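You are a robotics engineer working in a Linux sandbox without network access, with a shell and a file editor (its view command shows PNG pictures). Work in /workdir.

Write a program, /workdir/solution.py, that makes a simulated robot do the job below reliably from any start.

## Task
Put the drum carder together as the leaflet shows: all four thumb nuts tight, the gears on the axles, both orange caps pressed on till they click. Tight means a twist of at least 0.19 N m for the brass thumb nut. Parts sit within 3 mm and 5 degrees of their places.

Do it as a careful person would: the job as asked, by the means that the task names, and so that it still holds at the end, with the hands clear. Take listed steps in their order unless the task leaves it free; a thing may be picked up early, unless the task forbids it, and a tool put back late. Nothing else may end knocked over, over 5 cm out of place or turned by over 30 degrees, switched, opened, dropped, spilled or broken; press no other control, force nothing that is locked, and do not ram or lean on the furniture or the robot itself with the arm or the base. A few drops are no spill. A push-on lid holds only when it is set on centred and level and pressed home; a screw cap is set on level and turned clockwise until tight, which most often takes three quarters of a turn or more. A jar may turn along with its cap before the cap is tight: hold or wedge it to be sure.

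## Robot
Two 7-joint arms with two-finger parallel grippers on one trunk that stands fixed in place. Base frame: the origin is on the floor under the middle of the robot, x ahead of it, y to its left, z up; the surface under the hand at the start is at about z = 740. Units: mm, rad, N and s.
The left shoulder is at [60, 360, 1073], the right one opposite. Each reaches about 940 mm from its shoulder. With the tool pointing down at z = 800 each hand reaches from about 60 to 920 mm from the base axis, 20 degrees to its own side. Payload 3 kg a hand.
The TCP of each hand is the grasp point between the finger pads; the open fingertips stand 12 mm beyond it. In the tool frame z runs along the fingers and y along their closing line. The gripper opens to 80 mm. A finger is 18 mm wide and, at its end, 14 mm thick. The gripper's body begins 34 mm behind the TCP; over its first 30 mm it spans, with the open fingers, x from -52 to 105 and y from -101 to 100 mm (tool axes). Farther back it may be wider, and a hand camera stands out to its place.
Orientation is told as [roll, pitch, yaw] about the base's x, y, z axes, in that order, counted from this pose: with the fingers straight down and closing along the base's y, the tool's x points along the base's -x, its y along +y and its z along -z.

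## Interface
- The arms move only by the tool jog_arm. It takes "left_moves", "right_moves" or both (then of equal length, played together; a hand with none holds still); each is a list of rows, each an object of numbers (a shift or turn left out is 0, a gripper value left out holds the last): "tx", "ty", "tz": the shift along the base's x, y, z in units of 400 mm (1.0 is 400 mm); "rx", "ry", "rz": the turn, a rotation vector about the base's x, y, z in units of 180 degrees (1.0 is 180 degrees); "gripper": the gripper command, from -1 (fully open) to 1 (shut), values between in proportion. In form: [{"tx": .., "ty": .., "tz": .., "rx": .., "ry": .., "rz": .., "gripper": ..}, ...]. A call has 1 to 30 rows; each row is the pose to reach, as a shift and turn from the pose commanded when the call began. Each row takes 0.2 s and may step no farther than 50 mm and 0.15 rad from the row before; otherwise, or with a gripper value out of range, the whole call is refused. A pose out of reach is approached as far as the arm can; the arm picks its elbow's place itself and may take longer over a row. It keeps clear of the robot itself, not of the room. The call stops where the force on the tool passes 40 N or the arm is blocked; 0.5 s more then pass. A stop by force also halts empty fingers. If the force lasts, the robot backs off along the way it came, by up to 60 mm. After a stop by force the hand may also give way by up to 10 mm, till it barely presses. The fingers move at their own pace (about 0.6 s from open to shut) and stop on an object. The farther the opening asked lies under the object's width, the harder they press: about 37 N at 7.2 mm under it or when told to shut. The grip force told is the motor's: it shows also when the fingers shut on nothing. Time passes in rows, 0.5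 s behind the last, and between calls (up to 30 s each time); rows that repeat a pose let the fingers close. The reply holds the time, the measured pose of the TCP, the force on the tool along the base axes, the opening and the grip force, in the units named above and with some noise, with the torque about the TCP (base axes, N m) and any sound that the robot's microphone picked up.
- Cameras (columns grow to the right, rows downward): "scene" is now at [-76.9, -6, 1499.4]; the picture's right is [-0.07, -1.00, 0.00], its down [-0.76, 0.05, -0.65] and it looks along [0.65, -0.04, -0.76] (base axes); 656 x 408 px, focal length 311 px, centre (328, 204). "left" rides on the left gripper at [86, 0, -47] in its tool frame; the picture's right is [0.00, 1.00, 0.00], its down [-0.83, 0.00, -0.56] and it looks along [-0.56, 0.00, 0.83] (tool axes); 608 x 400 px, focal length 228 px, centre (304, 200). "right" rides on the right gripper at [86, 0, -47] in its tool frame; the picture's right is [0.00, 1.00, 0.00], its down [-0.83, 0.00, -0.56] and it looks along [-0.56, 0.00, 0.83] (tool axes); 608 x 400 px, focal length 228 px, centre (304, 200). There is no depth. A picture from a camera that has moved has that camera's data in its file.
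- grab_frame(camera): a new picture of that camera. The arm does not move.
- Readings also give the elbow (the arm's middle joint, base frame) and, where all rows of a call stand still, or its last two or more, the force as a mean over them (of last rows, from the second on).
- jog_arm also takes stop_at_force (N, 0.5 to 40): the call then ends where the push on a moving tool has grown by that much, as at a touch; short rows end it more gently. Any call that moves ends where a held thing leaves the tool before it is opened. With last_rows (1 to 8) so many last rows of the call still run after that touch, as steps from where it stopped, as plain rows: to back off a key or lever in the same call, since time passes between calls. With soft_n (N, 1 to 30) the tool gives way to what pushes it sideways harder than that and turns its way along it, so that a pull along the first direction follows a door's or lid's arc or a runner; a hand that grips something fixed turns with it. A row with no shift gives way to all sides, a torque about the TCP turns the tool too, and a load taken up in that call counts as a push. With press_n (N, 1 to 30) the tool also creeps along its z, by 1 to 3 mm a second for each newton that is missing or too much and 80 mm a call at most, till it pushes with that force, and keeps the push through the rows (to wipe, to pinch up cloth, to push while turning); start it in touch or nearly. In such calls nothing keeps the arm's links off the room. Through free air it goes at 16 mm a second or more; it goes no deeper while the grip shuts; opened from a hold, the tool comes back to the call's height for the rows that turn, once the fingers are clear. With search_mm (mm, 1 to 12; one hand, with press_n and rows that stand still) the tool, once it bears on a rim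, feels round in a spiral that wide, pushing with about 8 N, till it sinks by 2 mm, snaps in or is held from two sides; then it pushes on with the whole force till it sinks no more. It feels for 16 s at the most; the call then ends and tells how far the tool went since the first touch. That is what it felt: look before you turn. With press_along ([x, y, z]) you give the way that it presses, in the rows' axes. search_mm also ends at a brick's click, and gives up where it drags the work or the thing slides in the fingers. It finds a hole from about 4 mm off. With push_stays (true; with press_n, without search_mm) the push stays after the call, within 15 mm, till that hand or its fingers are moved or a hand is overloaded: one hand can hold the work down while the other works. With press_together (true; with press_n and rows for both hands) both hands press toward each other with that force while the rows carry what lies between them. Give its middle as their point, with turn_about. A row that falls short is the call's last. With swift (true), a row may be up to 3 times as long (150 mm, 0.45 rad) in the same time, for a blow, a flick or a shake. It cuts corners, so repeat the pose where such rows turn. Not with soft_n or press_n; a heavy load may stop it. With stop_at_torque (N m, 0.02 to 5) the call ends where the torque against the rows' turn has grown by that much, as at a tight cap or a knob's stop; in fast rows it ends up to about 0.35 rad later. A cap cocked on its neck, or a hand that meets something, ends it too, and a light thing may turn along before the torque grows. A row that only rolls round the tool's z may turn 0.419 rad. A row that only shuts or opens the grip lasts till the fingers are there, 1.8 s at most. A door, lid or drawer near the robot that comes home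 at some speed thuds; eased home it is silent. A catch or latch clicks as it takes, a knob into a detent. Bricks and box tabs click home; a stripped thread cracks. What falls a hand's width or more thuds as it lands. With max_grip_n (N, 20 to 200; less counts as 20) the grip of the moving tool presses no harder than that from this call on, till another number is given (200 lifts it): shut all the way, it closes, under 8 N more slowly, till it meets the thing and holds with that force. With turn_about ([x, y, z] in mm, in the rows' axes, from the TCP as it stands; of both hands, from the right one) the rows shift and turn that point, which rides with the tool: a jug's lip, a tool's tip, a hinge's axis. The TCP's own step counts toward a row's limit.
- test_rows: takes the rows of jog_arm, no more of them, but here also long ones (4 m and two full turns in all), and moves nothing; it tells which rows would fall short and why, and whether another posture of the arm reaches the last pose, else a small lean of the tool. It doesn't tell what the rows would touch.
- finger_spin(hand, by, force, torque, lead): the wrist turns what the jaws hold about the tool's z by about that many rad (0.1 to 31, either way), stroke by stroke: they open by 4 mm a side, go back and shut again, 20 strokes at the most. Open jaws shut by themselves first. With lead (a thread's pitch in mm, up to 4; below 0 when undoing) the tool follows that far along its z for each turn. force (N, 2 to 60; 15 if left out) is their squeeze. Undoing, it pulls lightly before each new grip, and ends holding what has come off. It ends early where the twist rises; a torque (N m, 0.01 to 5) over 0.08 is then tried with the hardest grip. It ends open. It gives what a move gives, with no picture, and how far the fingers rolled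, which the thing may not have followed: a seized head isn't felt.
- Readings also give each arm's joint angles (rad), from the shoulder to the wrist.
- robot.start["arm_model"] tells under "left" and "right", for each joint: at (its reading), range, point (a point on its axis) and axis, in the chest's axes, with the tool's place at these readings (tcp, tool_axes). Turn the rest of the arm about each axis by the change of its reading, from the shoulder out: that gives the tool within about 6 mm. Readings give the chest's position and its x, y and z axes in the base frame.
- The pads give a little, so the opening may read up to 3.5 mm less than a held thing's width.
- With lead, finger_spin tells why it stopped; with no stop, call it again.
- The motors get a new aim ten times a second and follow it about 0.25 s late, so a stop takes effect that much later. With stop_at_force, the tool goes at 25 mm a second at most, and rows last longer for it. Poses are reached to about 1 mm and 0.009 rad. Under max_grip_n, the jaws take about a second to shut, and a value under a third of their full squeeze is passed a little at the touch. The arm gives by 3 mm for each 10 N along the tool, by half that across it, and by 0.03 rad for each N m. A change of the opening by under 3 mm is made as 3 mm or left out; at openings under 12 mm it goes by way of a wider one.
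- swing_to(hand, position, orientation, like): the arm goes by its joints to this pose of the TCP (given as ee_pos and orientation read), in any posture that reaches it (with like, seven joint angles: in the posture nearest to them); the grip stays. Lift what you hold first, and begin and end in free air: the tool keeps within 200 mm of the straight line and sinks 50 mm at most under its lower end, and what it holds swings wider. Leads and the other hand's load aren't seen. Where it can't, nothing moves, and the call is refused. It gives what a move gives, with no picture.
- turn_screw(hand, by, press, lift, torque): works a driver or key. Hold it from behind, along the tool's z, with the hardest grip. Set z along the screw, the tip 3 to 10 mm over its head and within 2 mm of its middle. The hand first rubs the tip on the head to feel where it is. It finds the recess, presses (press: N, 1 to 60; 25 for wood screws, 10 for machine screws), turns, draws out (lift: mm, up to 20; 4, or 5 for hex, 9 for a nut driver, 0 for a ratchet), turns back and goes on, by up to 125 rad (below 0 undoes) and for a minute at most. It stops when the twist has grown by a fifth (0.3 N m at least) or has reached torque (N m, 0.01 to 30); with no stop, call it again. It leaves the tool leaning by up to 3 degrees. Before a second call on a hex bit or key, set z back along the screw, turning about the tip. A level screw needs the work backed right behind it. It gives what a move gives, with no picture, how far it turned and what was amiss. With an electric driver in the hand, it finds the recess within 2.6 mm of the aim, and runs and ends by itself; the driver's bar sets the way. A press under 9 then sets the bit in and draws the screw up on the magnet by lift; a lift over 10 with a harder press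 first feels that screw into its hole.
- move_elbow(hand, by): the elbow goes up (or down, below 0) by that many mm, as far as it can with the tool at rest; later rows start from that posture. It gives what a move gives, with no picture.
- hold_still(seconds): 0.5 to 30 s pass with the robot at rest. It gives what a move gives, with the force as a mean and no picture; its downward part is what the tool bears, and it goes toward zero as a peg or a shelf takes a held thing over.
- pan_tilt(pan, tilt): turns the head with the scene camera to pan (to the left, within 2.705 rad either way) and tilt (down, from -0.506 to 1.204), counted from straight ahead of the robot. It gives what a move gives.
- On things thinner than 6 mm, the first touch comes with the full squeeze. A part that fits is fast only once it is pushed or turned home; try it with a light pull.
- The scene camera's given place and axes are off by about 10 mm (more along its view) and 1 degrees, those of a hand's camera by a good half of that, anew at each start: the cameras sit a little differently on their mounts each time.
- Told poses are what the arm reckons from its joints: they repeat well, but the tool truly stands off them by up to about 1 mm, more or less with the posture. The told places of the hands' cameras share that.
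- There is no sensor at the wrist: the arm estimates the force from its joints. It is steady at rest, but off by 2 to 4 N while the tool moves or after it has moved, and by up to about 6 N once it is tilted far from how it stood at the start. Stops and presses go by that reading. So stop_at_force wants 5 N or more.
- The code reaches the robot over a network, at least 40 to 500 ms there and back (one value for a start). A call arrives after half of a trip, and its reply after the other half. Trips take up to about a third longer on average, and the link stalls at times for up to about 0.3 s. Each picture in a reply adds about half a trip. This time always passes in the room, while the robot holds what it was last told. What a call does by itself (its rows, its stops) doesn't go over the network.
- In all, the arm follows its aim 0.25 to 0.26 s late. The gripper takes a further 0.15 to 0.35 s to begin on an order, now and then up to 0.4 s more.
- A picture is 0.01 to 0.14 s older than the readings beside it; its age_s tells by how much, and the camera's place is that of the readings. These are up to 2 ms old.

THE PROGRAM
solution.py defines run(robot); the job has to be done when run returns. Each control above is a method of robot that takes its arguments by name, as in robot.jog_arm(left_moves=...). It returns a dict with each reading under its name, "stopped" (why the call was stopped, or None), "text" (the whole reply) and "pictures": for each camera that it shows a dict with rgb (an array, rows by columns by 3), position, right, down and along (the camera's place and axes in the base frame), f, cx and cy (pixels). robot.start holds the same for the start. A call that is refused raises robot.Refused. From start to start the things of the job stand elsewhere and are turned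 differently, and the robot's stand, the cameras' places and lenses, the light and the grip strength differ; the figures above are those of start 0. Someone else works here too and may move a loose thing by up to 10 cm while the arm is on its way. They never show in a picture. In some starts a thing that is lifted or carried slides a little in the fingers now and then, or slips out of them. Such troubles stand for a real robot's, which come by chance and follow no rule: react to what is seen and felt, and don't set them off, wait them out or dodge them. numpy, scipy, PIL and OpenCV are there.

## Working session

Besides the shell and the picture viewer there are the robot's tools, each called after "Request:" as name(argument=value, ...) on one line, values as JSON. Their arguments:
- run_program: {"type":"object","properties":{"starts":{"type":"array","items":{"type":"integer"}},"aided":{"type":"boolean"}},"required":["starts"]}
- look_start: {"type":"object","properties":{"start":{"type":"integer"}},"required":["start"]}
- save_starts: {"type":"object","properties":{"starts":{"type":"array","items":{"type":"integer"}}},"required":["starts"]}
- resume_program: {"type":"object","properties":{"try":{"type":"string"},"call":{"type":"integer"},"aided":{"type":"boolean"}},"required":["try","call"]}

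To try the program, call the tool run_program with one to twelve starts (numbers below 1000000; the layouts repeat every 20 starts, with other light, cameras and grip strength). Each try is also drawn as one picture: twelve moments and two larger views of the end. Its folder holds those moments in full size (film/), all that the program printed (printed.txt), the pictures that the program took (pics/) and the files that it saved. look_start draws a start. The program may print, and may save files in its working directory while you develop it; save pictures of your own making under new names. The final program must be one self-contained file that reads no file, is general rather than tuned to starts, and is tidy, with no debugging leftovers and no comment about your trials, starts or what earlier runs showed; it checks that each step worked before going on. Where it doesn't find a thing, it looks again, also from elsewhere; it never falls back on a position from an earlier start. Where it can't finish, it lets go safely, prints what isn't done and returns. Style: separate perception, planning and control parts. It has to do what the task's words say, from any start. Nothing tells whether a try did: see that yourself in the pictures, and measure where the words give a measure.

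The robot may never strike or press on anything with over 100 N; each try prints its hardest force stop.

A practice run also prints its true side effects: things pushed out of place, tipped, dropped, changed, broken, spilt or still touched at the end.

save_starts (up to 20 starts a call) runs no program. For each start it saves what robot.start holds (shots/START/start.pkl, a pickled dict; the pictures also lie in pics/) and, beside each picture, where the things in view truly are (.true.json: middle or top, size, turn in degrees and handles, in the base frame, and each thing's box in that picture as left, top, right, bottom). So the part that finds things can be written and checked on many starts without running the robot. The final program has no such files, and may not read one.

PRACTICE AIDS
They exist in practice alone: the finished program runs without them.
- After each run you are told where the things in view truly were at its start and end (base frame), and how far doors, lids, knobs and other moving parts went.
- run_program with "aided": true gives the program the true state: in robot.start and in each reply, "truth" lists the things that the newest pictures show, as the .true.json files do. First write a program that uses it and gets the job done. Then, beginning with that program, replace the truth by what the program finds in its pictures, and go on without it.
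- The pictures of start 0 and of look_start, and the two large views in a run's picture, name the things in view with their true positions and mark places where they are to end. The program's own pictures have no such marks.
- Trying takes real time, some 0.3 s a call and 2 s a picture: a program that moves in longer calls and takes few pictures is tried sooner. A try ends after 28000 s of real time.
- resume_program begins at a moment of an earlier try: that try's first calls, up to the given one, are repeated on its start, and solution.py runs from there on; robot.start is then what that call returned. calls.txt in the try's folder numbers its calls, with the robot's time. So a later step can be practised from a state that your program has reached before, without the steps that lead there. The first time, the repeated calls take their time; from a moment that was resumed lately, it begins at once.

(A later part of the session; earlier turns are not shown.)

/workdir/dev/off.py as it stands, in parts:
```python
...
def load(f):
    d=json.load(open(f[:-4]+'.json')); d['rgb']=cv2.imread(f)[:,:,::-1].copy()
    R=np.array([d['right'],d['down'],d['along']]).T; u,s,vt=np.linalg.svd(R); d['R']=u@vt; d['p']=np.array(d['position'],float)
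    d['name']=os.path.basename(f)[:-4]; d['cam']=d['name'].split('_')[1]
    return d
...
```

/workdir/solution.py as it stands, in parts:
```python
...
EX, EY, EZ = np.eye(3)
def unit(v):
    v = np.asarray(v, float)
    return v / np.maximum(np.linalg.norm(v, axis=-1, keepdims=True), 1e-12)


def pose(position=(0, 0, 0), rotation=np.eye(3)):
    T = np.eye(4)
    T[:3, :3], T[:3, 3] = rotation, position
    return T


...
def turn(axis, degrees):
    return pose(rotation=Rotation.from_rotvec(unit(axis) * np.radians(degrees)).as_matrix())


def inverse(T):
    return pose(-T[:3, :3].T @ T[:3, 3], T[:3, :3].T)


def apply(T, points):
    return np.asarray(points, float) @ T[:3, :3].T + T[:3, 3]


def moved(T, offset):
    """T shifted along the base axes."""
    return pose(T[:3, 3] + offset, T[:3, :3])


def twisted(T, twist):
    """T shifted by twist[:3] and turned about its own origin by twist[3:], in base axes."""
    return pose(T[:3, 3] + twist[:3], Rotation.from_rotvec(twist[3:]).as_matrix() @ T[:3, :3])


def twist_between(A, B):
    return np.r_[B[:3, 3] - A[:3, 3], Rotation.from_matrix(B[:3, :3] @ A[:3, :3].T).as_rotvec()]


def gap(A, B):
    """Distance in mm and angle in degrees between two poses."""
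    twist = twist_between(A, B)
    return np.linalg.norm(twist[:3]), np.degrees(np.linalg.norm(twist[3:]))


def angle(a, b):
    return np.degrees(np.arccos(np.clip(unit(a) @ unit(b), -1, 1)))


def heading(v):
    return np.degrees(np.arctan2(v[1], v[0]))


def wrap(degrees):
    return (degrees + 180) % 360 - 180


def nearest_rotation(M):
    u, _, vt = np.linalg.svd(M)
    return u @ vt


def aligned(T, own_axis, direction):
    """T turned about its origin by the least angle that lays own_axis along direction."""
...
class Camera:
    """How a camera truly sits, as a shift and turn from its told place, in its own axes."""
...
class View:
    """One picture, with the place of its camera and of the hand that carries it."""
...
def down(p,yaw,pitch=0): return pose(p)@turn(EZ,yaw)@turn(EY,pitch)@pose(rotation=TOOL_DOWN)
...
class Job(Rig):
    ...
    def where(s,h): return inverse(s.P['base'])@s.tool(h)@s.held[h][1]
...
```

View /workdir/pics/all.png

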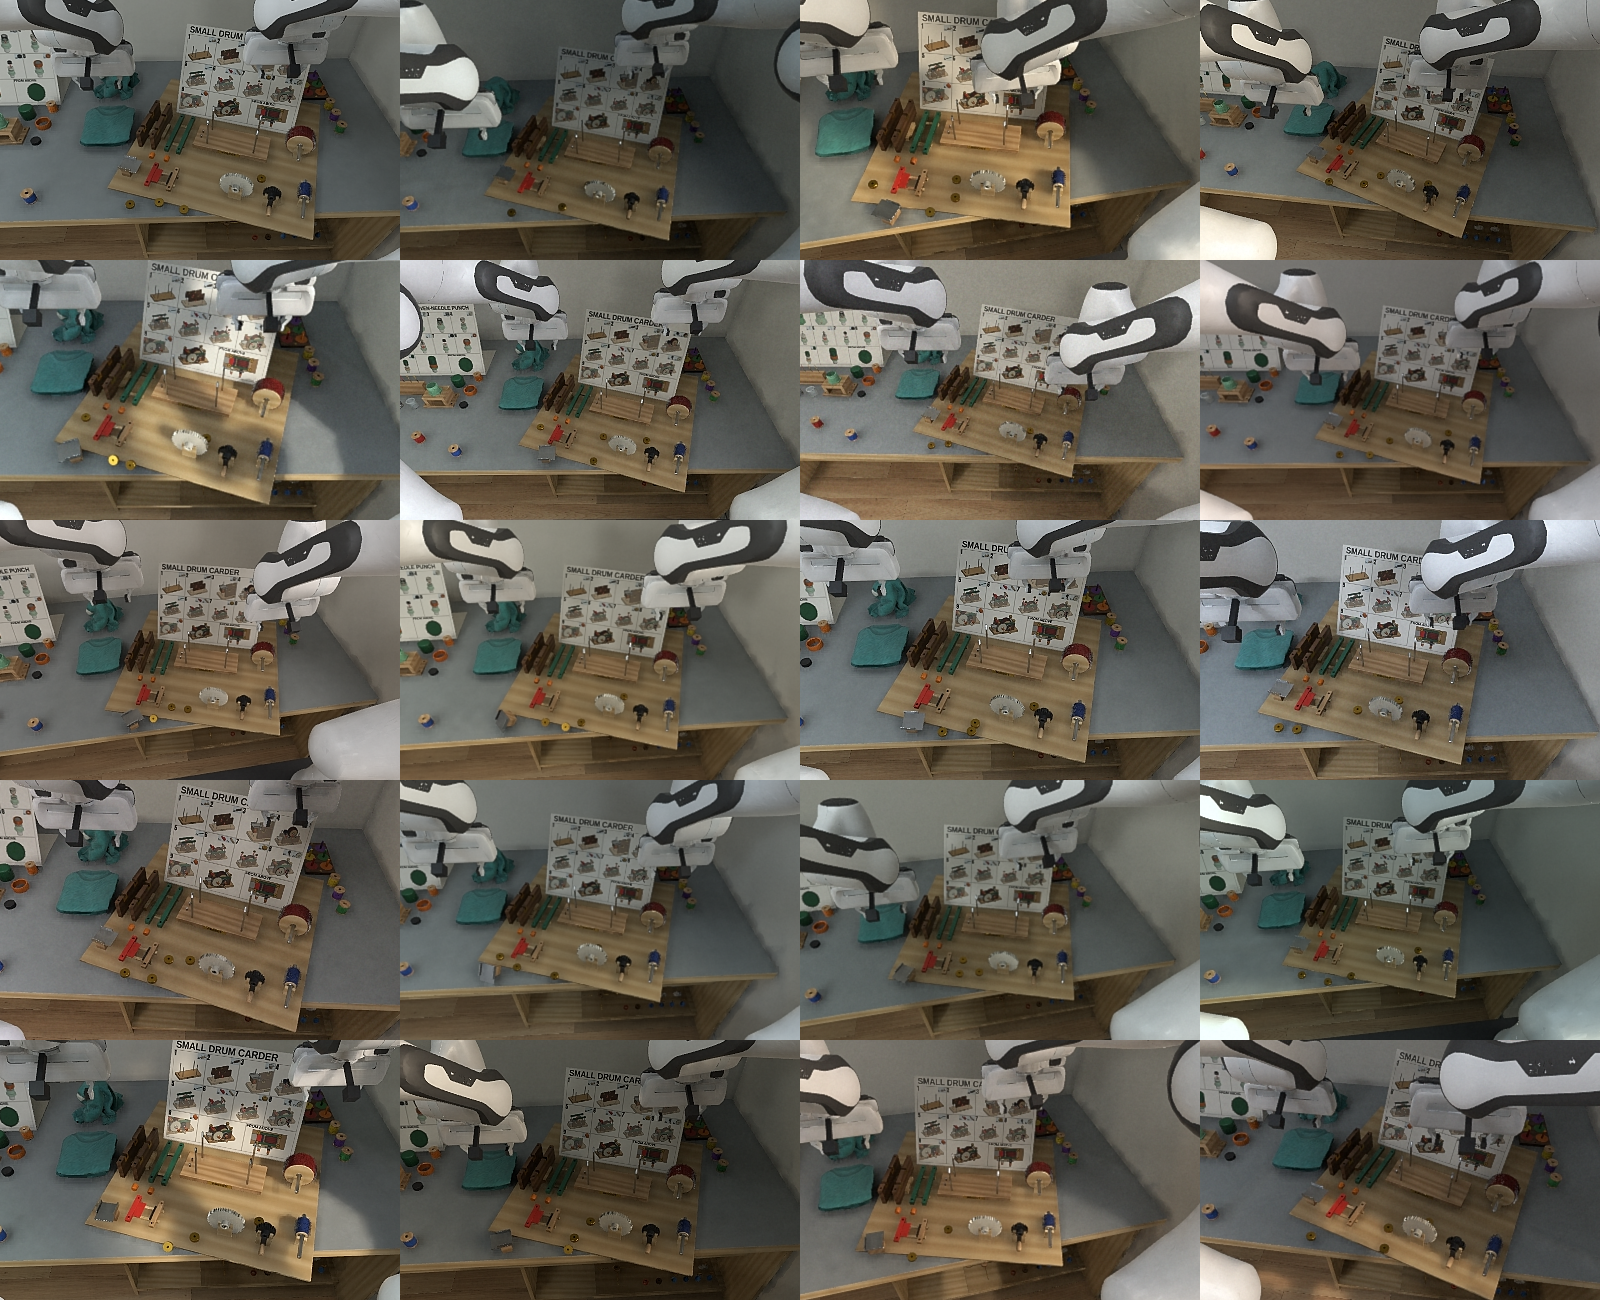

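```bash
cd /workdir; cat > dev/src/f_reach.py <<'E'


# =====================================================================================
# Planning: what an arm can reach, and how it gets there
# =====================================================================================

TOOL_DOWN = np.diag([-1.0, 1.0, -1.0])


def downward(position, yaw=0.0, pitch=0.0):
    """A tool pose with the fingers down. A pitch above zero raises the camera's side."""
    return pose(position) @ turn(EZ, yaw) @ turn(EY, pitch) @ pose(rotation=TOOL_DOWN)


def lean_and_yaw(T):
    """A tool's orientation as a turn about the upright and a lean (rotation vector) after it."""
    upright = aligned(T, EZ, -EZ)
    return twist_between(upright, T)[3:], heading(-upright[:3, 0])


class Reach:
    """An arm's posture for a tool pose, reckoned from its links with the elbow up."""
    SLACK = 32.0

    def __init__(self, model, chest):
        points, axes = apply(chest, model["point"]), np.array(model["axis"]) @ chest[:3, :3].T
        tool = chest @ pose(model["tcp"], nearest_rotation(np.array(model["tool_axes"]).T))
        self.shoulder, elbow, wrist = points[0], points[3], points[4]
        self.upper, self.fore = np.linalg.norm(elbow - self.shoulder), np.linalg.norm(wrist - elbow)
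        x, y, z = apply(inverse(tool), wrist)
        self.aside, self.behind = np.hypot(x, y), -z
        self.crook = np.radians(min(angle(axes[4], wrist - elbow), angle(-axes[4], wrist - elbow)))
        self.sense = np.sign(axes[6] @ tool[:3, 2])
        self.roll_zero = model["at"][6] + self.sense * np.arctan2(y, x)
        self.roll_range = np.array(model["range"][6])
        self.longest = self.upper + self.fore - self.SLACK

    def posture(self, poses):
        """The span from shoulder to wrist, the wrist's bend and the last joint's angle."""
        poses = np.asarray(poses)
        axis = poses[..., :3, 2]
        heel = poses[..., :3, 3] - self.behind * axis
        forearm = unit(heel - self.shoulder)
        for _ in range(4):
            inward = -unit(forearm - axis * (forearm * axis).sum(-1, keepdims=True))
            line = heel + self.aside * inward - self.shoulder
            span, along = np.linalg.norm(line, axis=-1), unit(line)
            above = unit(EZ - along * along[..., 2:])
            slope = self.crook + np.arccos(np.clip(
                (span ** 2 + self.fore ** 2 - self.upper ** 2) / (2 * span * self.fore), -1, 1))
            forearm = along * np.cos(slope)[..., None] - above * np.sin(slope)[..., None]
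        roll = self.roll_zero - self.sense * np.arctan2(
            (inward * poses[..., :3, 1]).sum(-1), (inward * poses[..., :3, 0]).sum(-1))
        middle = self.roll_range.mean()
        bend = np.arccos(np.clip((forearm * axis).sum(-1), -1, 1))
        return span, bend, middle + np.radians(wrap(np.degrees(roll - middle)))

    def strain(self, poses):
        """Zero for easy poses, growing toward the arm's limits, and infinite beyond them."""
        span, bend, roll = self.posture(poses)
        spare = np.ptp(self.roll_range) / 2 - np.abs(roll - self.roll_range.mean())
        room = np.stack([(self.longest - span) / 50, (span - 250) / 60, (bend - 0.25) / 0.35,
                         (2.6 - bend) / 0.6, (spare - 0.15) / 0.5])
        return np.where(room.min(0) < 0, np.inf, (np.clip(1 - room, 0, 1) ** 2).sum(0))

    def drawn_in(self, T):
        """The pose, moved level toward the shoulder as far as the arm needs."""
        inward = unit((self.shoulder - T[:3, 3]) * [1, 1, 0])
        for _ in range(40):
            if self.posture(T)[0] < self.longest - 3:
                break
            T = moved(T, 4 * inward)
        return T

    def sweep(self, start, end):
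        """Poses along the straight way, turning in the sense that the last joint allows."""
        (lean0, yaw0), (lean1, yaw1) = lean_and_yaw(start), lean_and_yaw(end)
        bearings = [heading(T[:3, 3] - self.shoulder) for T in (start, end)]
        rolled = np.degrees(self.posture(end)[2] - self.posture(start)[2])
        expected = wrap(bearings[1] - bearings[0]) - self.sense * rolled
        turned = expected + wrap(yaw1 - yaw0 - expected)
        count = int(max(1, gap(start, end)[0] / 30, abs(turned) / 12, np.linalg.norm(lean1 - lean0) / 0.2) + 0.99)
        return [twisted(downward(start[:3, 3] + t * (end[:3, 3] - start[:3, 3]), yaw0 + t * turned),
                        np.r_[0, 0, 0, lean0 + t * (lean1 - lean0)])
                for t in np.arange(1, count + 1) / count]
E
cat > dev/src/h_control.py <<'E'


# =====================================================================================
# Control: one arm with its gripper and camera
# =====================================================================================

class Link:
    """The robot and its latest readings."""

    def __init__(self, robot):
        self.robot, self.state = robot, robot.start

    def act(self, control, **arguments):
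        self.state = getattr(self.robot, control)(**arguments)
        return self.state["stopped"]


def as_rows(origin, poses, width=None):
    rows = []
    for T in poses:
        twist = twist_between(origin, T) / np.r_[400, 400, 400, np.pi, np.pi, np.pi]
        rows.append(dict(zip(("tx", "ty", "tz", "rx", "ry", "rz"), map(float, twist))))
        if width is not None:
            rows[-1]["gripper"] = float(np.clip(1 - width / 40, -1, 1))
    return rows


def paced(start, poses, step):
    """The way from start through the poses, cut into equal rows of at most step mm."""
    poses = [start] + list(poses)
    twists = [twist_between(a, b) for a, b in zip(poses, poses[1:])]
    lengths = [max(np.linalg.norm(t[:3]) / step, np.linalg.norm(t[3:]) / 0.14, 1e-6) for t in twists]
    marks = np.r_[0, np.cumsum(lengths)]
    rows = []
    for mark in np.linspace(0, marks[-1], int(np.ceil(marks[-1])) + 1)[1:]:
        k = min(np.searchsorted(marks, mark) - 1, len(twists) - 1)
        rows.append(twisted(poses[k], twists[k] * (mark - marks[k]) / lengths[k]))
    return rows


class Arm:
    ROWS_PER_CALL = 22

    def __init__(self, link, side):
        self.link, self.side, self.camera = link, side, Camera()
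        chest = pose(link.state["chest position"], nearest_rotation(np.array(link.state["chest axes"]).T))
        self.reach = Reach(link.state["arm_model"][side], chest)
        self.aim = self.tool

    def reading(self, name):
        return self.link.state[f"{self.side}_{name}"]

    @property
    def tool(self):
        return pose(self.reading("ee_pos"), Rotation.from_euler("xyz", self.reading("orientation")).as_matrix() @ TOOL_DOWN)

    @property
    def width(self):
        return self.reading("width")

    def move(self, *poses, step=45.0, rest=1, width=None, **options):
        """Go through the poses. Returns why the arm stopped on the way, or None."""
        rows = paced(self.aim, poses, step)
        while rows:
            part, rows = rows[:self.ROWS_PER_CALL], rows[self.ROWS_PER_CALL:]
            moves = as_rows(self.aim, part + part[-1:] * (0 if rows else rest), width)
            stopped = self.link.act("jog_arm", **{f"{self.side}_moves": moves}, **options)
            astray = stopped or "press_n" in options or gap(part[-1], self.tool)[0] > 8
            self.aim = self.tool if astray else part[-1]
            if stopped:
                return stopped
        return None

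    def look(self):
        picture = self.link.robot.grab_frame(camera=self.side)["pictures"][self.side]
        return View(picture, self.camera, self.tool, self.width)
E
cat > dev/m_survey.txt <<'E'
SURVEY=[(380,380,-10,20),(520,300,-60,15),(600,160,-130,10),(500,60,-175,0),(470,-60,-90,10),(380,60,-15,0),(480,120,50,20),(470,220,-20,35)]
def run(robot):
    import time
    link=Link(robot); A={s:Arm(link,s) for s in ('left','right')}
    sg=dict(left=1,right=-1)
    def go(a,T):
        st=a.move(*a.reach.sweep(a.aim,T)); print(a.side,link.state['time'],np.round(gap(T,a.tool),2),np.round(a.reach.posture(T),2),a.reading('joint angles'),st)
    park=lambda s: downward((380,sg[s]*560,1050))
    go(A['left'],park('left'))
    for s in ('right','left'):
        for x,y,yaw,p in SURVEY:
            go(A[s],downward((x,sg[s]*y,990),sg[s]*yaw,p)); A[s].look()
        if s=='right': go(A[s],park(s))
    print(time.time())
E
cat > dev/mk2.sh <<'E'
cat /workdir/dev/src/*.py - > /workdir/solution.py
E
sh dev/mk2.sh < dev/m_survey.txt; cat > /tmp/t.py <<'E'
exec(open('/workdir/solution.py').read())
import pickle
class R: start=pickle.load(open('/workdir/shots/0/start.pkl','rb'))
link=Link(R); A={s:Arm(link,s) for s in ('left','right')}
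for s,sg in (('left',1),('right',-1)):
    a=A[s]; print({k:np.round(v,3) for k,v in a.reach.__dict__.items()}); print(a.reach.posture(a.tool),a.reading('joint angles'))
    T0=a.tool
    for x,y,yaw,p in SURVEY:
        T=downward((x,sg*y,990),sg*yaw,p); W=a.reach.sweep(T0,T); print(np.round(a.reach.posture(T),2),np.round(a.reach.strain(W).max(),2),len(paced(T0,W,45)),gap(W[-1],T)); T0=T
E
python3 /tmp/t.py
```

```text
{'shoulder': array([  59.856,  360.124, 1073.1  ]), 'upper': np.float64(326.598), 'fore': np.float64(392.807), 'aside': np.float64(87.975), 'behind': np.float64(206.902), 'crook': np.float64(0.211), 'sense': np.float64(-1.0), 'roll_zero': np.float64(-0.001), 'roll_range': array([-3.648,  2.077]), 'longest': np.float64(687.405)}
(np.float64(527.2995558209362), np.float64(0.9447786639893038), np.float64(0.20994423587183741)) [0.126, 0.225, 0.089, 1.972, -0.024, 0.944, 0.227]
[ 3.3795e+02  1.2200e+00 -1.6000e-01] 0.0 7 (np.float64(0.0), np.float64(6.442979817989148e-15))
[433.78   1.05  -0.72] 0.0 7 (np.float64(0.0), np.float64(5.025282701967584e-15))
[492.26   0.84  -1.73] 0.0 9 (np.float64(0.0), np.float64(2.8415939286203715e-14))
[461.66   0.86  -2.46] 0.0 6 (np.float64(0.0), np.float64(0.0))
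[542.78   1.1   -0.67] 0.0 11 (np.float64(0.0), np.float64(2.6874968467992343e-14))
[372.05   0.82   0.49] 0.0 10 (np.float64(0.0), np.float64(1.3328657305980199e-14))
[435.32   0.99   1.04] 0.0 9 (np.float64(0.0), np.float64(2.764161016903569e-15))
[ 4.9913e+02  1.5400e+00 -1.0000e-02] 0.0 10 (np.float64(0.0), np.float64(7.83253574264039e-15))
{'shoulder': array([  60.144, -359.876, 1073.1  ]), 'upper': np.float64(326.618), 'fore': np.float64(392.739), 'aside': np.float64(88.044), 'behind': np.float64(207.091), 'crook': np.float64(0.212), 'sense': np.float64(1.0), 'roll_zero': np.float64(0.001), 'roll_range': array([-3.648,  2.077]), 'longest': np.float64(687.356)}
(np.float64(521.2708906969073), np.float64(1.007015721631503), np.float64(0.199470541671376)) [0.12, 0.14, 0.084, 1.995, -0.014, 1.007, 0.209]
[ 3.3777e+02  1.2200e+00 -1.6000e-01] 0.0 7 (np.float64(0.0), np.float64(5.346251465677634e-15))
[433.49   1.05  -0.72] 0.0 7 (np.float64(0.0), np.float64(5.025282701967584e-15))
[491.88   0.84  -1.73] 0.0 9 (np.float64(0.0), np.float64(2.3389440692022002e-14))
[461.29   0.86  -2.46] 0.0 6 (np.float64(0.0), np.float64(0.0))
[542.42   1.1   -0.67] 0.0 11 (np.float64(0.0), np.float64(2.3672960964930234e-14))
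[371.69   0.82   0.49] 0.0 10 (np.float64(0.0), np.float64(1.3328657305980199e-14))
[434.99   0.99   1.04] 0.0 9 (np.float64(0.0), np.float64(2.764161016903569e-15))
[ 4.989e+02  1.540e+00 -1.000e-02] 0.0 10 (np.float64(0.0), np.float64(7.83253574264039e-15))
```

Request:
run_program(starts=[102,104,105,108,109,110,113,116,117,106])

```text
start 102: the program ran to its end; ended at 52 s after 34 calls; force stops 0; side effects: none; picture: runs/022_start102/film.png
truly, at the start (base frame, mm): carder side wall middle [677.0, 182.0, 781.0], turned -18.0 degrees; green bearing rail middle [648.0, 96.0, 761.0], turned -18.0 degrees; carder side wall middle [662.0, 138.0, 781.0], turned -18.0 degrees; green bearing rail middle [636.0, 58.0, 761.0], turned -18.0 degrees; carder feed chute middle [368.0, 192.0, 762.0], turned 59.0 degrees; large carding drum middle [539.0, -299.0, 797.0], turned -108.0 degrees; small carding drum middle [355.0, -270.0, 777.0], turned -108.0 degrees; packer brush bar middle [450.0, 102.0, 759.0], turned -108.0 degrees; red drum guard middle [466.0, 154.0, 759.0], turned -108.0 degrees; large white gear middle [390.0, -81.0, 799.0], turned -108.0 degrees; black crank gear middle [345.0, -172.0, 787.0], turned -108.0 degrees; brass thumb nut middle [354.0, 82.0, 748.0], turned 178.0 degrees; brass thumb nut middle [384.0, 11.0, 754.0], turned -108.0 degrees; brass thumb nut middle [469.0, 234.0, 754.0], turned -139.0 degrees; brass thumb nut middle [443.0, 1.0, 754.0], turned -120.0 degrees; orange axle cap middle [549.0, 168.0, 755.0], turned -108.0 degrees
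truly, at the end (base frame, mm): carder side wall middle [677.0, 182.0, 781.0], turned -18.0 degrees; green bearing rail middle [648.0, 96.0, 761.0], turned -18.0 degrees; carder side wall middle [662.0, 138.0, 781.0], turned -18.0 degrees; green bearing rail middle [636.0, 58.0, 761.0], turned -18.0 degrees; carder feed chute middle [368.0, 192.0, 762.0], turned 59.0 degrees; large carding drum middle [539.0, -299.0, 797.0], turned -108.0 degrees; small carding drum middle [355.0, -270.0, 777.0], turned -108.0 degrees; packer brush bar middle [450.0, 102.0, 759.0], turned -108.0 degrees; red drum guard middle [466.0, 154.0, 759.0], turned -108.0 degrees; large white gear middle [390.0, -81.0, 799.0], turned -108.0 degrees; black crank gear middle [345.0, -172.0, 787.0], turned -108.0 degrees; brass thumb nut middle [354.0, 82.0, 748.0], turned 178.0 degrees; brass thumb nut middle [384.0, 11.0, 754.0], turned -108.0 degrees; brass thumb nut middle [469.0, 234.0, 754.0], turned -139.0 degrees; brass thumb nut middle [443.0, 1.0, 754.0], turned -120.0 degrees; orange axle cap middle [549.0, 168.0, 755.0], turned -108.0 degrees
left 2.5 [0.61 0.13] [343.01   1.02  -0.56] [-0.213, -0.534, -0.33, 2.628, -0.192, 1.03, -0.401] None
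right 4.6 [0.64 0.29] [ 3.3772e+02  1.2200e+00 -1.6000e-01] [0.059, -0.38, -0.086, 2.646, -0.099, 1.223, -0.136] None
right 7.2 [0.64 0.26] [433.45   1.05  -0.72] [0.215, -0.049, -0.017, 2.323, -0.229, 1.058, -0.714] None
right 10.2 [0.37 0.3 ] [491.85   0.84  -1.73] [0.291, 0.154, 0.103, 2.108, -0.244, 0.848, -1.717] None
right 12.6 [0.54 0.31] [461.29   0.86  -2.46] [0.339, 0.056, 0.262, 2.225, -0.026, 0.864, -2.436] None
right 16.0 [0.52 0.34] [542.44   1.1   -0.67] [0.595, 0.274, 0.251, 1.908, -0.202, 1.108, -0.62] None
right 19.2 [0.22 0.32] [371.72   0.82   0.49] [0.545, -0.218, 0.208, 2.536, 0.063, 0.82, 0.449] None
right 22.3 [0.3  0.16] [434.96   0.99   1.04] [0.365, -0.028, 0.054, 2.321, 0.403, 0.99, 1.042] None
right 25.5 [0.93 0.33] [ 4.9885e+02  1.5400e+00 -1.0000e-02] [0.302, 0.133, 0.03, 2.082, -0.007, 1.539, -0.01] None
right 29.1 [0.71 0.31] [342.77   1.02  -0.56] [-0.061, -0.562, -0.471, 2.62, -0.283, 1.051, -0.328] None
left 31.0 [0.68 0.26] [ 3.3801e+02  1.2200e+00 -1.6000e-01] [0.007, -0.382, -0.03, 2.648, -0.084, 1.218, -0.152] None
left 33.6 [0.79 0.3 ] [433.79   1.05  -0.72] [0.159, -0.047, 0.04, 2.323, -0.227, 1.056, -0.719] None
left 36.6 [0.81 0.14] [492.22   0.84  -1.73] [0.241, 0.155, 0.157, 2.107, -0.258, 0.846, -1.705] None
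left 39.0 [0.42 0.16] [461.63   0.86  -2.46] [0.284, 0.058, 0.314, 2.225, -0.021, 0.864, -2.442] None
left 42.5 [0.3  0.14] [542.74   1.1   -0.67] [0.555, 0.281, 0.297, 1.901, -0.218, 1.115, -0.614] None
left 45.7 [0.75 0.19] [372.03   0.82   0.49] [0.503, -0.216, 0.25, 2.534, 0.075, 0.82, 0.431] None
left 48.7 [0.62 0.26] [435.3    0.99   1.04] [0.321, -0.03, 0.096, 2.321, 0.408, 0.986, 1.038] None
left 51.9 [0.52 0.15] [ 4.9913e+02  1.5400e+00 -1.0000e-02] [0.264, 0.134, 0.072, 2.082, -0.017, 1.536, -0.005] None
1798135406.2764335

start 104: the program ran to its end; ended at 49 s after 34 calls; force stops 1, the hardest at 40 N; side effects: none; picture: runs/022_start104/film.png
truly, at the start (base frame, mm): carder side wall middle [677.0, 282.0, 781.0], turned -18.0 degrees; green bearing rail middle [648.0, 196.0, 761.0], turned -18.0 degrees; carder side wall middle [662.0, 238.0, 781.0], turned -18.0 degrees; green bearing rail middle [636.0, 158.0, 761.0], turned -18.0 degrees; carder feed chute middle [382.0, 332.0, 765.0], turned 106.0 degrees; large carding drum middle [539.0, -199.0, 797.0], turned -108.0 degrees; small carding drum middle [355.0, -170.0, 777.0], turned -108.0 degrees; packer brush bar middle [450.0, 202.0, 759.0], turned -108.0 degrees; red drum guard middle [466.0, 254.0, 759.0], turned -108.0 degrees; large white gear middle [390.0, 19.0, 799.0], turned -108.0 degrees; black crank gear middle [345.0, -72.0, 787.0], turned -108.0 degrees; brass thumb nut middle [433.0, -26.0, 754.0], turned -86.0 degrees; brass thumb nut middle [369.0, 218.0, 751.0], turned 39.0 degrees; brass thumb nut middle [507.0, 319.0, 754.0], turned -126.0 degrees; brass thumb nut middle [353.0, 172.0, 752.0], turned -47.0 degrees; orange axle cap middle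 [549.0, 268.0, 755.0], turned -108.0 degrees
truly, at the end (base frame, mm): carder side wall middle [677.0, 282.0, 781.0], turned -18.0 degrees; green bearing rail middle [648.0, 196.0, 761.0], turned -18.0 degrees; carder side wall middle [662.0, 238.0, 781.0], turned -18.0 degrees; green bearing rail middle [636.0, 158.0, 761.0], turned -18.0 degrees; carder feed chute middle [382.0, 332.0, 765.0], turned 106.0 degrees; large carding drum middle [539.0, -199.0, 797.0], turned -108.0 degrees; small carding drum middle [355.0, -170.0, 777.0], turned -108.0 degrees; packer brush bar middle [450.0, 202.0, 759.0], turned -108.0 degrees; red drum guard middle [466.0, 254.0, 759.0], turned -108.0 degrees; large white gear middle [390.0, 19.0, 799.0], turned -108.0 degrees; black crank gear middle [345.0, -72.0, 787.0], turned -108.0 degrees; brass thumb nut middle [433.0, -26.0, 754.0], turned -86.0 degrees; brass thumb nut middle [369.0, 218.0, 751.0], turned 39.0 degrees; brass thumb nut middle [507.0, 319.0, 754.0], turned -126.0 degrees; brass thumb nut middle [353.0, 172.0, 752.0], turned -47.0 degrees; orange axle cap middle [549.0, 268.0, 755.0], turned -108.0 degrees
left 2.2 [0.32 0.11] [342.94   1.02  -0.56] [-0.258, -0.525, -0.288, 2.627, -0.166, 1.028, -0.422] None
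right 4.7 [0.62 0.29] [ 3.3777e+02  1.2200e+00 -1.6000e-01] [0.241, -0.394, -0.267, 2.646, -0.162, 1.227, -0.082] None
right 7.4 [0.33 0.2 ] [433.52   1.05  -0.72] [0.407, -0.051, -0.209, 2.325, -0.241, 1.056, -0.705] None
right 10.2 [0.4  0.15] [491.94   0.84  -1.73] [0.468, 0.152, -0.079, 2.112, -0.209, 0.836, -1.742] None
right 12.5 [0.24 0.18] [461.34   0.86  -2.46] [0.515, 0.052, 0.082, 2.227, -0.005, 0.86, -2.45] None
right 15.8 [0.49 0.23] [542.46   1.1   -0.67] [0.813, 0.267, 0.019, 1.908, -0.138, 1.101, -0.667] None
right 18.8 [0.79 0.21] [371.74   0.82   0.49] [0.761, -0.215, -0.009, 2.539, 0.0, 0.813, 0.49] None
right 21.7 [0.41 0.32] [435.03   0.99   1.04] [0.578, -0.026, -0.161, 2.318, 0.396, 0.993, 1.049] None
right 24.7 [0.41 0.19] [ 4.9887e+02  1.5400e+00 -1.0000e-02] [0.501, 0.136, -0.173, 2.084, 0.009, 1.538, -0.031] None
right 27.2 [62.28  6.37] [342.86   1.01  -0.56] [0.213, -0.572, -0.553, 2.615, -0.368, 1.143, -0.141] stopped in row 9 (right hand): the force on the tool passed its limit at 40 N (the readings are from after the stop); the commanded pose is now the measured one
left 29.2 [0.67 0.26] [ 3.3804e+02  1.2200e+00 -1.6000e-01] [-0.037, -0.379, 0.014, 2.646, -0.07, 1.216, -0.168] None
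left 31.6 [0.3  0.21] [433.82   1.05  -0.72] [0.112, -0.051, 0.084, 2.325, -0.223, 1.054, -0.724] None
left 34.5 [0.73 0.23] [492.26   0.84  -1.73] [0.199, 0.155, 0.199, 2.108, -0.269, 0.846, -1.7] None
left 36.8 [0.32 0.37] [461.67   0.86  -2.46] [0.244, 0.056, 0.358, 2.229, -0.033, 0.859, -2.435] None
left 40.0 [0.36 0.3 ] [542.8    1.1   -0.67] [0.524, 0.283, 0.332, 1.901, -0.232, 1.119, -0.6] None
left 43.1 [0.2  0.19] [372.07   0.82   0.49] [0.469, -0.22, 0.284, 2.534, 0.086, 0.822, 0.429] None
left 45.9 [0.3  0.24] [435.35   0.99   1.04] [0.288, -0.028, 0.127, 2.321, 0.41, 0.991, 1.035] None
left 49.0 [0.59 0.25] [ 4.9922e+02  1.5400e+00 -1.0000e-02] [0.234, 0.131, 0.103, 2.086, -0.021, 1.534, -0.002] None
1798135402.7419982

start 105: the program ran to its end; ended at 51 s after 34 calls; force stops 0; side effects: none; picture: runs/022_start105/film.png
truly, at the start (base frame, mm): carder side wall middle [677.0, 182.0, 781.0], turned -18.0 degrees; green bearing rail middle [648.0, 95.0, 761.0], turned -18.0 degrees; carder side wall middle [662.0, 138.0, 781.0], turned -18.0 degrees; green bearing rail middle [636.0, 57.0, 761.0], turned -18.0 degrees; carder feed chute middle [377.0, 176.0, 767.0], turned -89.0 degrees; large carding drum middle [539.0, -299.0, 797.0], turned -108.0 degrees; small carding drum middle [355.0, -270.0, 777.0], turned -108.0 degrees; packer brush bar middle [450.0, 102.0, 759.0], turned -108.0 degrees; red drum guard middle [467.0, 154.0, 759.0], turned -108.0 degrees; large white gear middle [390.0, -81.0, 799.0], turned -108.0 degrees; black crank gear middle [345.0, -172.0, 787.0], turned -108.0 degrees; brass thumb nut middle [458.0, -18.0, 754.0], turned 109.0 degrees; brass thumb nut middle [439.0, -175.0, 754.0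], turned 176.0 degrees; brass thumb nut middle [355.0, 17.0, 754.0], turned 173.0 degrees; brass thumb nut middle [506.0, 222.0, 754.0], turned 69.0 degrees; orange axle cap middle [549.0, 168.0, 755.0], turned -108.0 degrees
truly, at the end (base frame, mm): carder side wall middle [677.0, 182.0, 781.0], turned -18.0 degrees; green bearing rail middle [648.0, 95.0, 761.0], turned -18.0 degrees; carder side wall middle [662.0, 138.0, 781.0], turned -18.0 degrees; green bearing rail middle [636.0, 57.0, 761.0], turned -18.0 degrees; carder feed chute middle [377.0, 176.0, 767.0], turned -89.0 degrees; large carding drum middle [539.0, -299.0, 797.0], turned -108.0 degrees; small carding drum middle [355.0, -270.0, 777.0], turned -108.0 degrees; packer brush bar middle [450.0, 102.0, 759.0], turned -108.0 degrees; red drum guard middle [467.0, 154.0, 759.0], turned -108.0 degrees; large white gear middle [390.0, -81.0, 799.0], turned -108.0 degrees; black crank gear middle [345.0, -172.0, 787.0], turned -108.0 degrees; brass thumb nut middle [458.0, -18.0, 754.0], turned 109.0 degrees; brass thumb nut middle [439.0, -175.0, 754.0], turned 176.0 degrees; brass thumb nut middle [355.0, 17.0, 754.0], turned 173.0 degrees; brass thumb nut middle [506.0, 222.0, 754.0], turned 69.0 degrees; orange axle cap middle [549.0, 168.0, 755.0], turned -108.0 degrees
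left 2.8 [0.81 0.11] [342.82   1.01  -0.56] [-0.188, -0.539, -0.354, 2.628, -0.209, 1.033, -0.389] None
right 4.5 [0.93 0.38] [ 3.3786e+02  1.2200e+00 -1.6000e-01] [0.01, -0.384, -0.035, 2.648, -0.08, 1.216, -0.154] None
right 7.1 [0.78 0.24] [433.64   1.05  -0.72] [0.161, -0.052, 0.035, 2.327, -0.223, 1.051, -0.724] None
right 10.0 [0.73 0.36] [492.07   0.84  -1.73] [0.243, 0.157, 0.154, 2.105, -0.258, 0.848, -1.703] None
right 12.4 [0.86 0.18] [461.46   0.86  -2.46] [0.29, 0.056, 0.312, 2.224, -0.026, 0.866, -2.435] None
right 15.7 [0.33 0.3 ] [542.56   1.1   -0.67] [0.557, 0.278, 0.293, 1.906, -0.216, 1.108, -0.614] None
right 18.9 [0.51 0.4 ] [371.84   0.82   0.49] [0.506, -0.22, 0.248, 2.538, 0.07, 0.817, 0.443] None
right 21.9 [0.2  0.17] [435.15   0.99   1.04] [0.326, -0.03, 0.093, 2.323, 0.407, 0.986, 1.04] None
right 25.1 [0.58 0.3 ] [ 4.9897e+02  1.5400e+00 -1.0000e-02] [0.267, 0.136, 0.068, 2.08, -0.012, 1.539, -0.009] None
right 27.9 [0.44 0.14] [342.9    1.01  -0.56] [-0.103, -0.553, -0.435, 2.623, -0.257, 1.045, -0.351] None
left 30.0 [0.54 0.23] [ 3.3788e+02  1.2200e+00 -1.6000e-01] [0.031, -0.379, -0.056, 2.644, -0.093, 1.222, -0.143] None
left 32.6 [0.3  0.15] [433.69   1.05  -0.72] [0.183, -0.051, 0.012, 2.327, -0.225, 1.051, -0.724] None
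left 35.6 [0.24 0.14] [492.14   0.84  -1.73] [0.264, 0.152, 0.131, 2.112, -0.253, 0.84, -1.71] None
left 38.0 [0.54 0.3 ] [461.56   0.86  -2.46] [0.309, 0.054, 0.291, 2.229, -0.017, 0.855, -2.442] None
left 41.3 [0.54 0.14] [542.7    1.1   -0.67] [0.574, 0.279, 0.276, 1.902, -0.216, 1.112, -0.616] None
left 44.5 [0.22 0.01] [371.97   0.82   0.49] [0.522, -0.218, 0.232, 2.536, 0.07, 0.82, 0.44] None
left 47.5 [0.36 0.44] [435.22   0.99   1.04] [0.34, -0.026, 0.075, 2.318, 0.412, 0.997, 1.04] None
left 50.6 [0.66 0.23] [ 4.9906e+02  1.5400e+00 -1.0000e-02] [0.281, 0.134, 0.054, 2.082, -0.012, 1.538, -0.01] None
1798135429.641611

start 108: the program ran to its end; ended at 59 s after 34 calls; force stops 0; side effects: none; picture: runs/022_start108/film.png
truly, at the start (base frame, mm): carder side wall middle [677.0, 132.0, 781.0], turned -18.0 degrees; green bearing rail middle [648.0, 46.0, 761.0], turned -18.0 degrees; carder side wall middle [662.0, 88.0, 781.0], turned -18.0 degrees; green bearing rail middle [636.0, 8.0, 761.0], turned -18.0 degrees; carder feed chute middle [369.0, 141.0, 762.0], turned -64.0 degrees; large carding drum middle [539.0, -349.0, 797.0], turned -108.0 degrees; small carding drum middle [355.0, -320.0, 777.0], turned -108.0 degrees; packer brush bar middle [450.0, 52.0, 759.0], turned -108.0 degrees; red drum guard middle [466.0, 104.0, 759.0], turned -108.0 degrees; large white gear middle [390.0, -131.0, 799.0], turned -108.0 degrees; black crank gear middle [345.0, -222.0, 787.0], turned -108.0 degrees; brass thumb nut middle [401.0, 12.0, 754.0], turned -108.0 degrees; brass thumb nut middle [383.0, -42.0, 754.0], turned 153.0 degrees; brass thumb nut middle [428.0, -157.0, 754.0], turned -88.0 degrees; brass thumb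 nut middle [369.0, 75.0, 750.0], turned 107.0 degrees; orange axle cap middle [549.0, 118.0, 755.0], turned -108.0 degrees
truly, at the end (base frame, mm): carder side wall middle [677.0, 132.0, 781.0], turned -18.0 degrees; green bearing rail middle [648.0, 46.0, 761.0], turned -18.0 degrees; carder side wall middle [662.0, 88.0, 781.0], turned -18.0 degrees; green bearing rail middle [636.0, 8.0, 761.0], turned -18.0 degrees; carder feed chute middle [369.0, 141.0, 762.0], turned -64.0 degrees; large carding drum middle [539.0, -349.0, 797.0], turned -108.0 degrees; small carding drum middle [355.0, -320.0, 777.0], turned -108.0 degrees; packer brush bar middle [450.0, 52.0, 759.0], turned -108.0 degrees; red drum guard middle [466.0, 104.0, 759.0], turned -108.0 degrees; large white gear middle [390.0, -131.0, 799.0], turned -108.0 degrees; black crank gear middle [345.0, -222.0, 787.0], turned -108.0 degrees; brass thumb nut middle [401.0, 12.0, 754.0], turned -108.0 degrees; brass thumb nut middle [383.0, -42.0, 754.0], turned 153.0 degrees; brass thumb nut middle [428.0, -157.0, 754.0], turned -88.0 degrees; brass thumb nut middle [369.0, 75.0, 750.0], turned 107.0 degrees; orange axle cap middle [549.0, 118.0, 755.0], turned -108.0 degrees
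left 3.1 [0.62 0.13] [342.9    1.01  -0.56] [-0.195, -0.536, -0.346, 2.627, -0.201, 1.033, -0.391] None
right 5.2 [0.71 0.24] [ 3.3775e+02  1.2200e+00 -1.6000e-01] [0.002, -0.384, -0.028, 2.648, -0.08, 1.218, -0.159] None
right 8.2 [0.4  0.17] [433.48   1.05  -0.72] [0.152, -0.051, 0.042, 2.327, -0.222, 1.052, -0.726] None
right 11.8 [0.3  0.27] [491.89   0.84  -1.73] [0.236, 0.155, 0.161, 2.105, -0.255, 0.85, -1.709] None
right 14.6 [0.41 0.13] [461.29   0.86  -2.46] [0.281, 0.058, 0.318, 2.225, -0.021, 0.864, -2.442] None
right 18.4 [0.68 0.29] [542.42   1.1   -0.67] [0.55, 0.281, 0.3, 1.902, -0.216, 1.115, -0.616] None
right 22.0 [0.58 0.29] [371.69   0.82   0.49] [0.501, -0.222, 0.255, 2.541, 0.073, 0.813, 0.436] None
right 25.4 [0.5  0.16] [434.99   0.99   1.04] [0.319, -0.03, 0.098, 2.321, 0.408, 0.991, 1.037] None
right 29.0 [0.81 0.35] [ 4.9886e+02  1.5400e+00 -1.0000e-02] [0.26, 0.134, 0.072, 2.082, -0.014, 1.538, -0.012] None
right 32.3 [0.96 0.21] [342.8    1.01  -0.56] [-0.11, -0.552, -0.429, 2.621, -0.253, 1.047, -0.354] None
left 34.5 [1.08 0.14] [ 3.3799e+02  1.2200e+00 -1.6000e-01] [0.026, -0.379, -0.047, 2.646, -0.089, 1.222, -0.147] None
left 37.5 [0.81 0.17] [433.81   1.05  -0.72] [0.176, -0.052, 0.021, 2.327, -0.227, 1.052, -0.721] None
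left 40.9 [0.99 0.22] [492.27   0.84  -1.73] [0.257, 0.157, 0.14, 2.103, -0.253, 0.85, -1.709] None
left 43.7 [0.41 0.2 ] [461.67   0.86  -2.46] [0.304, 0.058, 0.298, 2.224, -0.024, 0.866, -2.44] None
left 47.5 [0.88 0.22] [542.8    1.1   -0.67] [0.569, 0.281, 0.283, 1.899, -0.216, 1.115, -0.618] None
left 51.2 [0.46 0.12] [372.07   0.82   0.49] [0.517, -0.218, 0.236, 2.534, 0.07, 0.82, 0.438] None
left 54.6 [0.3 0.2] [435.34   0.99   1.04] [0.335, -0.028, 0.082, 2.32, 0.403, 0.988, 1.042] None
left 58.3 [0.32 0.27] [ 4.9918e+02  1.5400e+00 -1.0000e-02] [0.276, 0.134, 0.059, 2.084, -0.012, 1.536, -0.012] None
1798135434.4941697

start 109: the program ran to its end; ended at 52 s after 34 calls; force stops 0; side effects: none; picture: runs/022_start109/film.png
truly, at the start (base frame, mm): carder side wall middle [727.0, 182.0, 781.0], turned -18.0 degrees; green bearing rail middle [698.0, 96.0, 761.0], turned -18.0 degrees; carder side wall middle [712.0, 138.0, 781.0], turned -18.0 degrees; green bearing rail middle [686.0, 58.0, 761.0], turned -18.0 degrees; carder feed chute middle [432.0, 258.0, 757.0], turned 128.0 degrees; large carding drum middle [589.0, -299.0, 797.0], turned -108.0 degrees; small carding drum middle [405.0, -270.0, 777.0], turned -108.0 degrees; packer brush bar middle [500.0, 102.0, 759.0], turned -108.0 degrees; red drum guard middle [516.0, 154.0, 759.0], turned -108.0 degrees; large white gear middle [440.0, -81.0, 799.0], turned -108.0 degrees; black crank gear middle [395.0, -172.0, 787.0], turned -108.0 degrees; brass thumb nut middle [399.0, 62.0, 751.0], turned -1.0 degrees; brass thumb nut middle [422.0, 127.0, 751.0], turned 104.0 degrees; brass thumb nut middle [407.0, 12.0, 754.0], turned 163.0 degrees; brass thumb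 nut middle [501.0, -140.0, 754.0], turned -176.0 degrees; orange axle cap middle [599.0, 168.0, 755.0], turned -108.0 degrees
truly, at the end (base frame, mm): carder side wall middle [727.0, 182.0, 781.0], turned -18.0 degrees; green bearing rail middle [698.0, 96.0, 761.0], turned -18.0 degrees; carder side wall middle [712.0, 138.0, 781.0], turned -18.0 degrees; green bearing rail middle [686.0, 58.0, 761.0], turned -18.0 degrees; carder feed chute middle [432.0, 258.0, 757.0], turned 128.0 degrees; large carding drum middle [589.0, -299.0, 797.0], turned -108.0 degrees; small carding drum middle [405.0, -270.0, 777.0], turned -108.0 degrees; packer brush bar middle [500.0, 102.0, 759.0], turned -108.0 degrees; red drum guard middle [516.0, 154.0, 759.0], turned -108.0 degrees; large white gear middle [440.0, -81.0, 799.0], turned -108.0 degrees; black crank gear middle [395.0, -172.0, 787.0], turned -108.0 degrees; brass thumb nut middle [399.0, 62.0, 751.0], turned -1.0 degrees; brass thumb nut middle [422.0, 127.0, 751.0], turned 104.0 degrees; brass thumb nut middle [407.0, 12.0, 754.0], turned 163.0 degrees; brass thumb nut middle [501.0, -140.0, 754.0], turned -176.0 degrees; orange axle cap middle [599.0, 168.0, 755.0], turned -108.0 degrees
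left 3.0 [1.45 0.11] [343.11   1.01  -0.56] [-0.229, -0.529, -0.312, 2.627, -0.182, 1.03, -0.405] None
right 4.9 [0.64 0.23] [ 3.3782e+02  1.2200e+00 -1.6000e-01] [0.023, -0.38, -0.047, 2.646, -0.087, 1.222, -0.147] None
right 7.5 [0.35 0.24] [433.62   1.05  -0.72] [0.173, -0.052, 0.021, 2.328, -0.223, 1.049, -0.724] None
right 10.5 [0.71 0.26] [492.07   0.84  -1.73] [0.255, 0.152, 0.141, 2.112, -0.251, 0.84, -1.709] None
right 12.8 [0.77 0.18] [461.49   0.86  -2.46] [0.302, 0.054, 0.298, 2.227, -0.024, 0.862, -2.436] None
right 16.1 [0.32 0.33] [542.63   1.1   -0.67] [0.565, 0.279, 0.283, 1.904, -0.211, 1.11, -0.614] None
right 19.3 [0.64 0.35] [371.9    0.82   0.49] [0.515, -0.222, 0.239, 2.538, 0.072, 0.819, 0.443] None
right 22.2 [0.49 0.14] [435.15   0.99   1.04] [0.333, -0.03, 0.084, 2.323, 0.407, 0.988, 1.042] None
right 25.4 [0.62 0.14] [ 4.99e+02  1.54e+00 -1.00e-02] [0.274, 0.131, 0.059, 2.084, -0.012, 1.536, -0.01] None
right 28.1 [0.24 0.2 ] [342.78   1.01  -0.56] [-0.094, -0.557, -0.443, 2.625, -0.265, 1.042, -0.34] None
left 30.8 [0.41 0.15] [ 3.3813e+02  1.2200e+00 -1.6000e-01] [-0.01, -0.379, -0.014, 2.646, -0.08, 1.218, -0.157] None
left 33.4 [0.36 0.22] [433.91   1.05  -0.72] [0.14, -0.051, 0.054, 2.325, -0.22, 1.052, -0.724] None
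left 36.3 [0.46 0.19] [492.33   0.84  -1.73] [0.223, 0.155, 0.173, 2.108, -0.26, 0.845, -1.709] None
left 38.6 [0.54 0.4 ] [461.7    0.86  -2.46] [0.271, 0.054, 0.332, 2.229, -0.021, 0.859, -2.435] None
left 41.9 [0.65 0.11] [542.77   1.1   -0.67] [0.543, 0.283, 0.311, 1.901, -0.225, 1.115, -0.611] None
left 45.1 [0.24 0.2 ] [372.06   0.82   0.49] [0.49, -0.22, 0.262, 2.534, 0.08, 0.819, 0.429] None
left 48.1 [0.51 0.24] [435.41   0.99   1.04] [0.307, -0.028, 0.108, 2.32, 0.408, 0.993, 1.042] None
left 51.2 [0.32 0.01] [ 4.9926e+02  1.5400e+00 -1.0000e-02] [0.251, 0.133, 0.084, 2.084, -0.017, 1.536, -0.005] None
1798135427.7811763

start 110: the program ran to its end; ended at 47 s after 34 calls; force stops 0; side effects: none; picture: runs/022_start110/film.png
truly, at the start (base frame, mm): carder side wall middle [677.0, 232.0, 781.0], turned -18.0 degrees; green bearing rail middle [648.0, 145.0, 761.0], turned -18.0 degrees; carder side wall middle [662.0, 188.0, 781.0], turned -18.0 degrees; green bearing rail middle [636.0, 107.0, 761.0], turned -18.0 degrees; carder feed chute middle [373.0, 223.0, 766.0], turned -96.0 degrees; large carding drum middle [539.0, -249.0, 797.0], turned -108.0 degrees; small carding drum middle [355.0, -220.0, 777.0], turned -108.0 degrees; packer brush bar middle [450.0, 152.0, 759.0], turned -108.0 degrees; red drum guard middle [467.0, 204.0, 759.0], turned -108.0 degrees; large white gear middle [390.0, -31.0, 799.0], turned -108.0 degrees; black crank gear middle [345.0, -122.0, 787.0], turned -108.0 degrees; brass thumb nut middle [418.0, -112.0, 754.0], turned -13.0 degrees; brass thumb nut middle [350.0, 147.0, 747.0], turned -99.0 degrees; brass thumb nut middle [344.0, 67.0, 754.0], turned -167.0 degrees; brass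 thumb nut middle [369.0, 57.0, 754.0], turned 1.0 degrees; orange axle cap middle [549.0, 218.0, 755.0], turned -108.0 degrees
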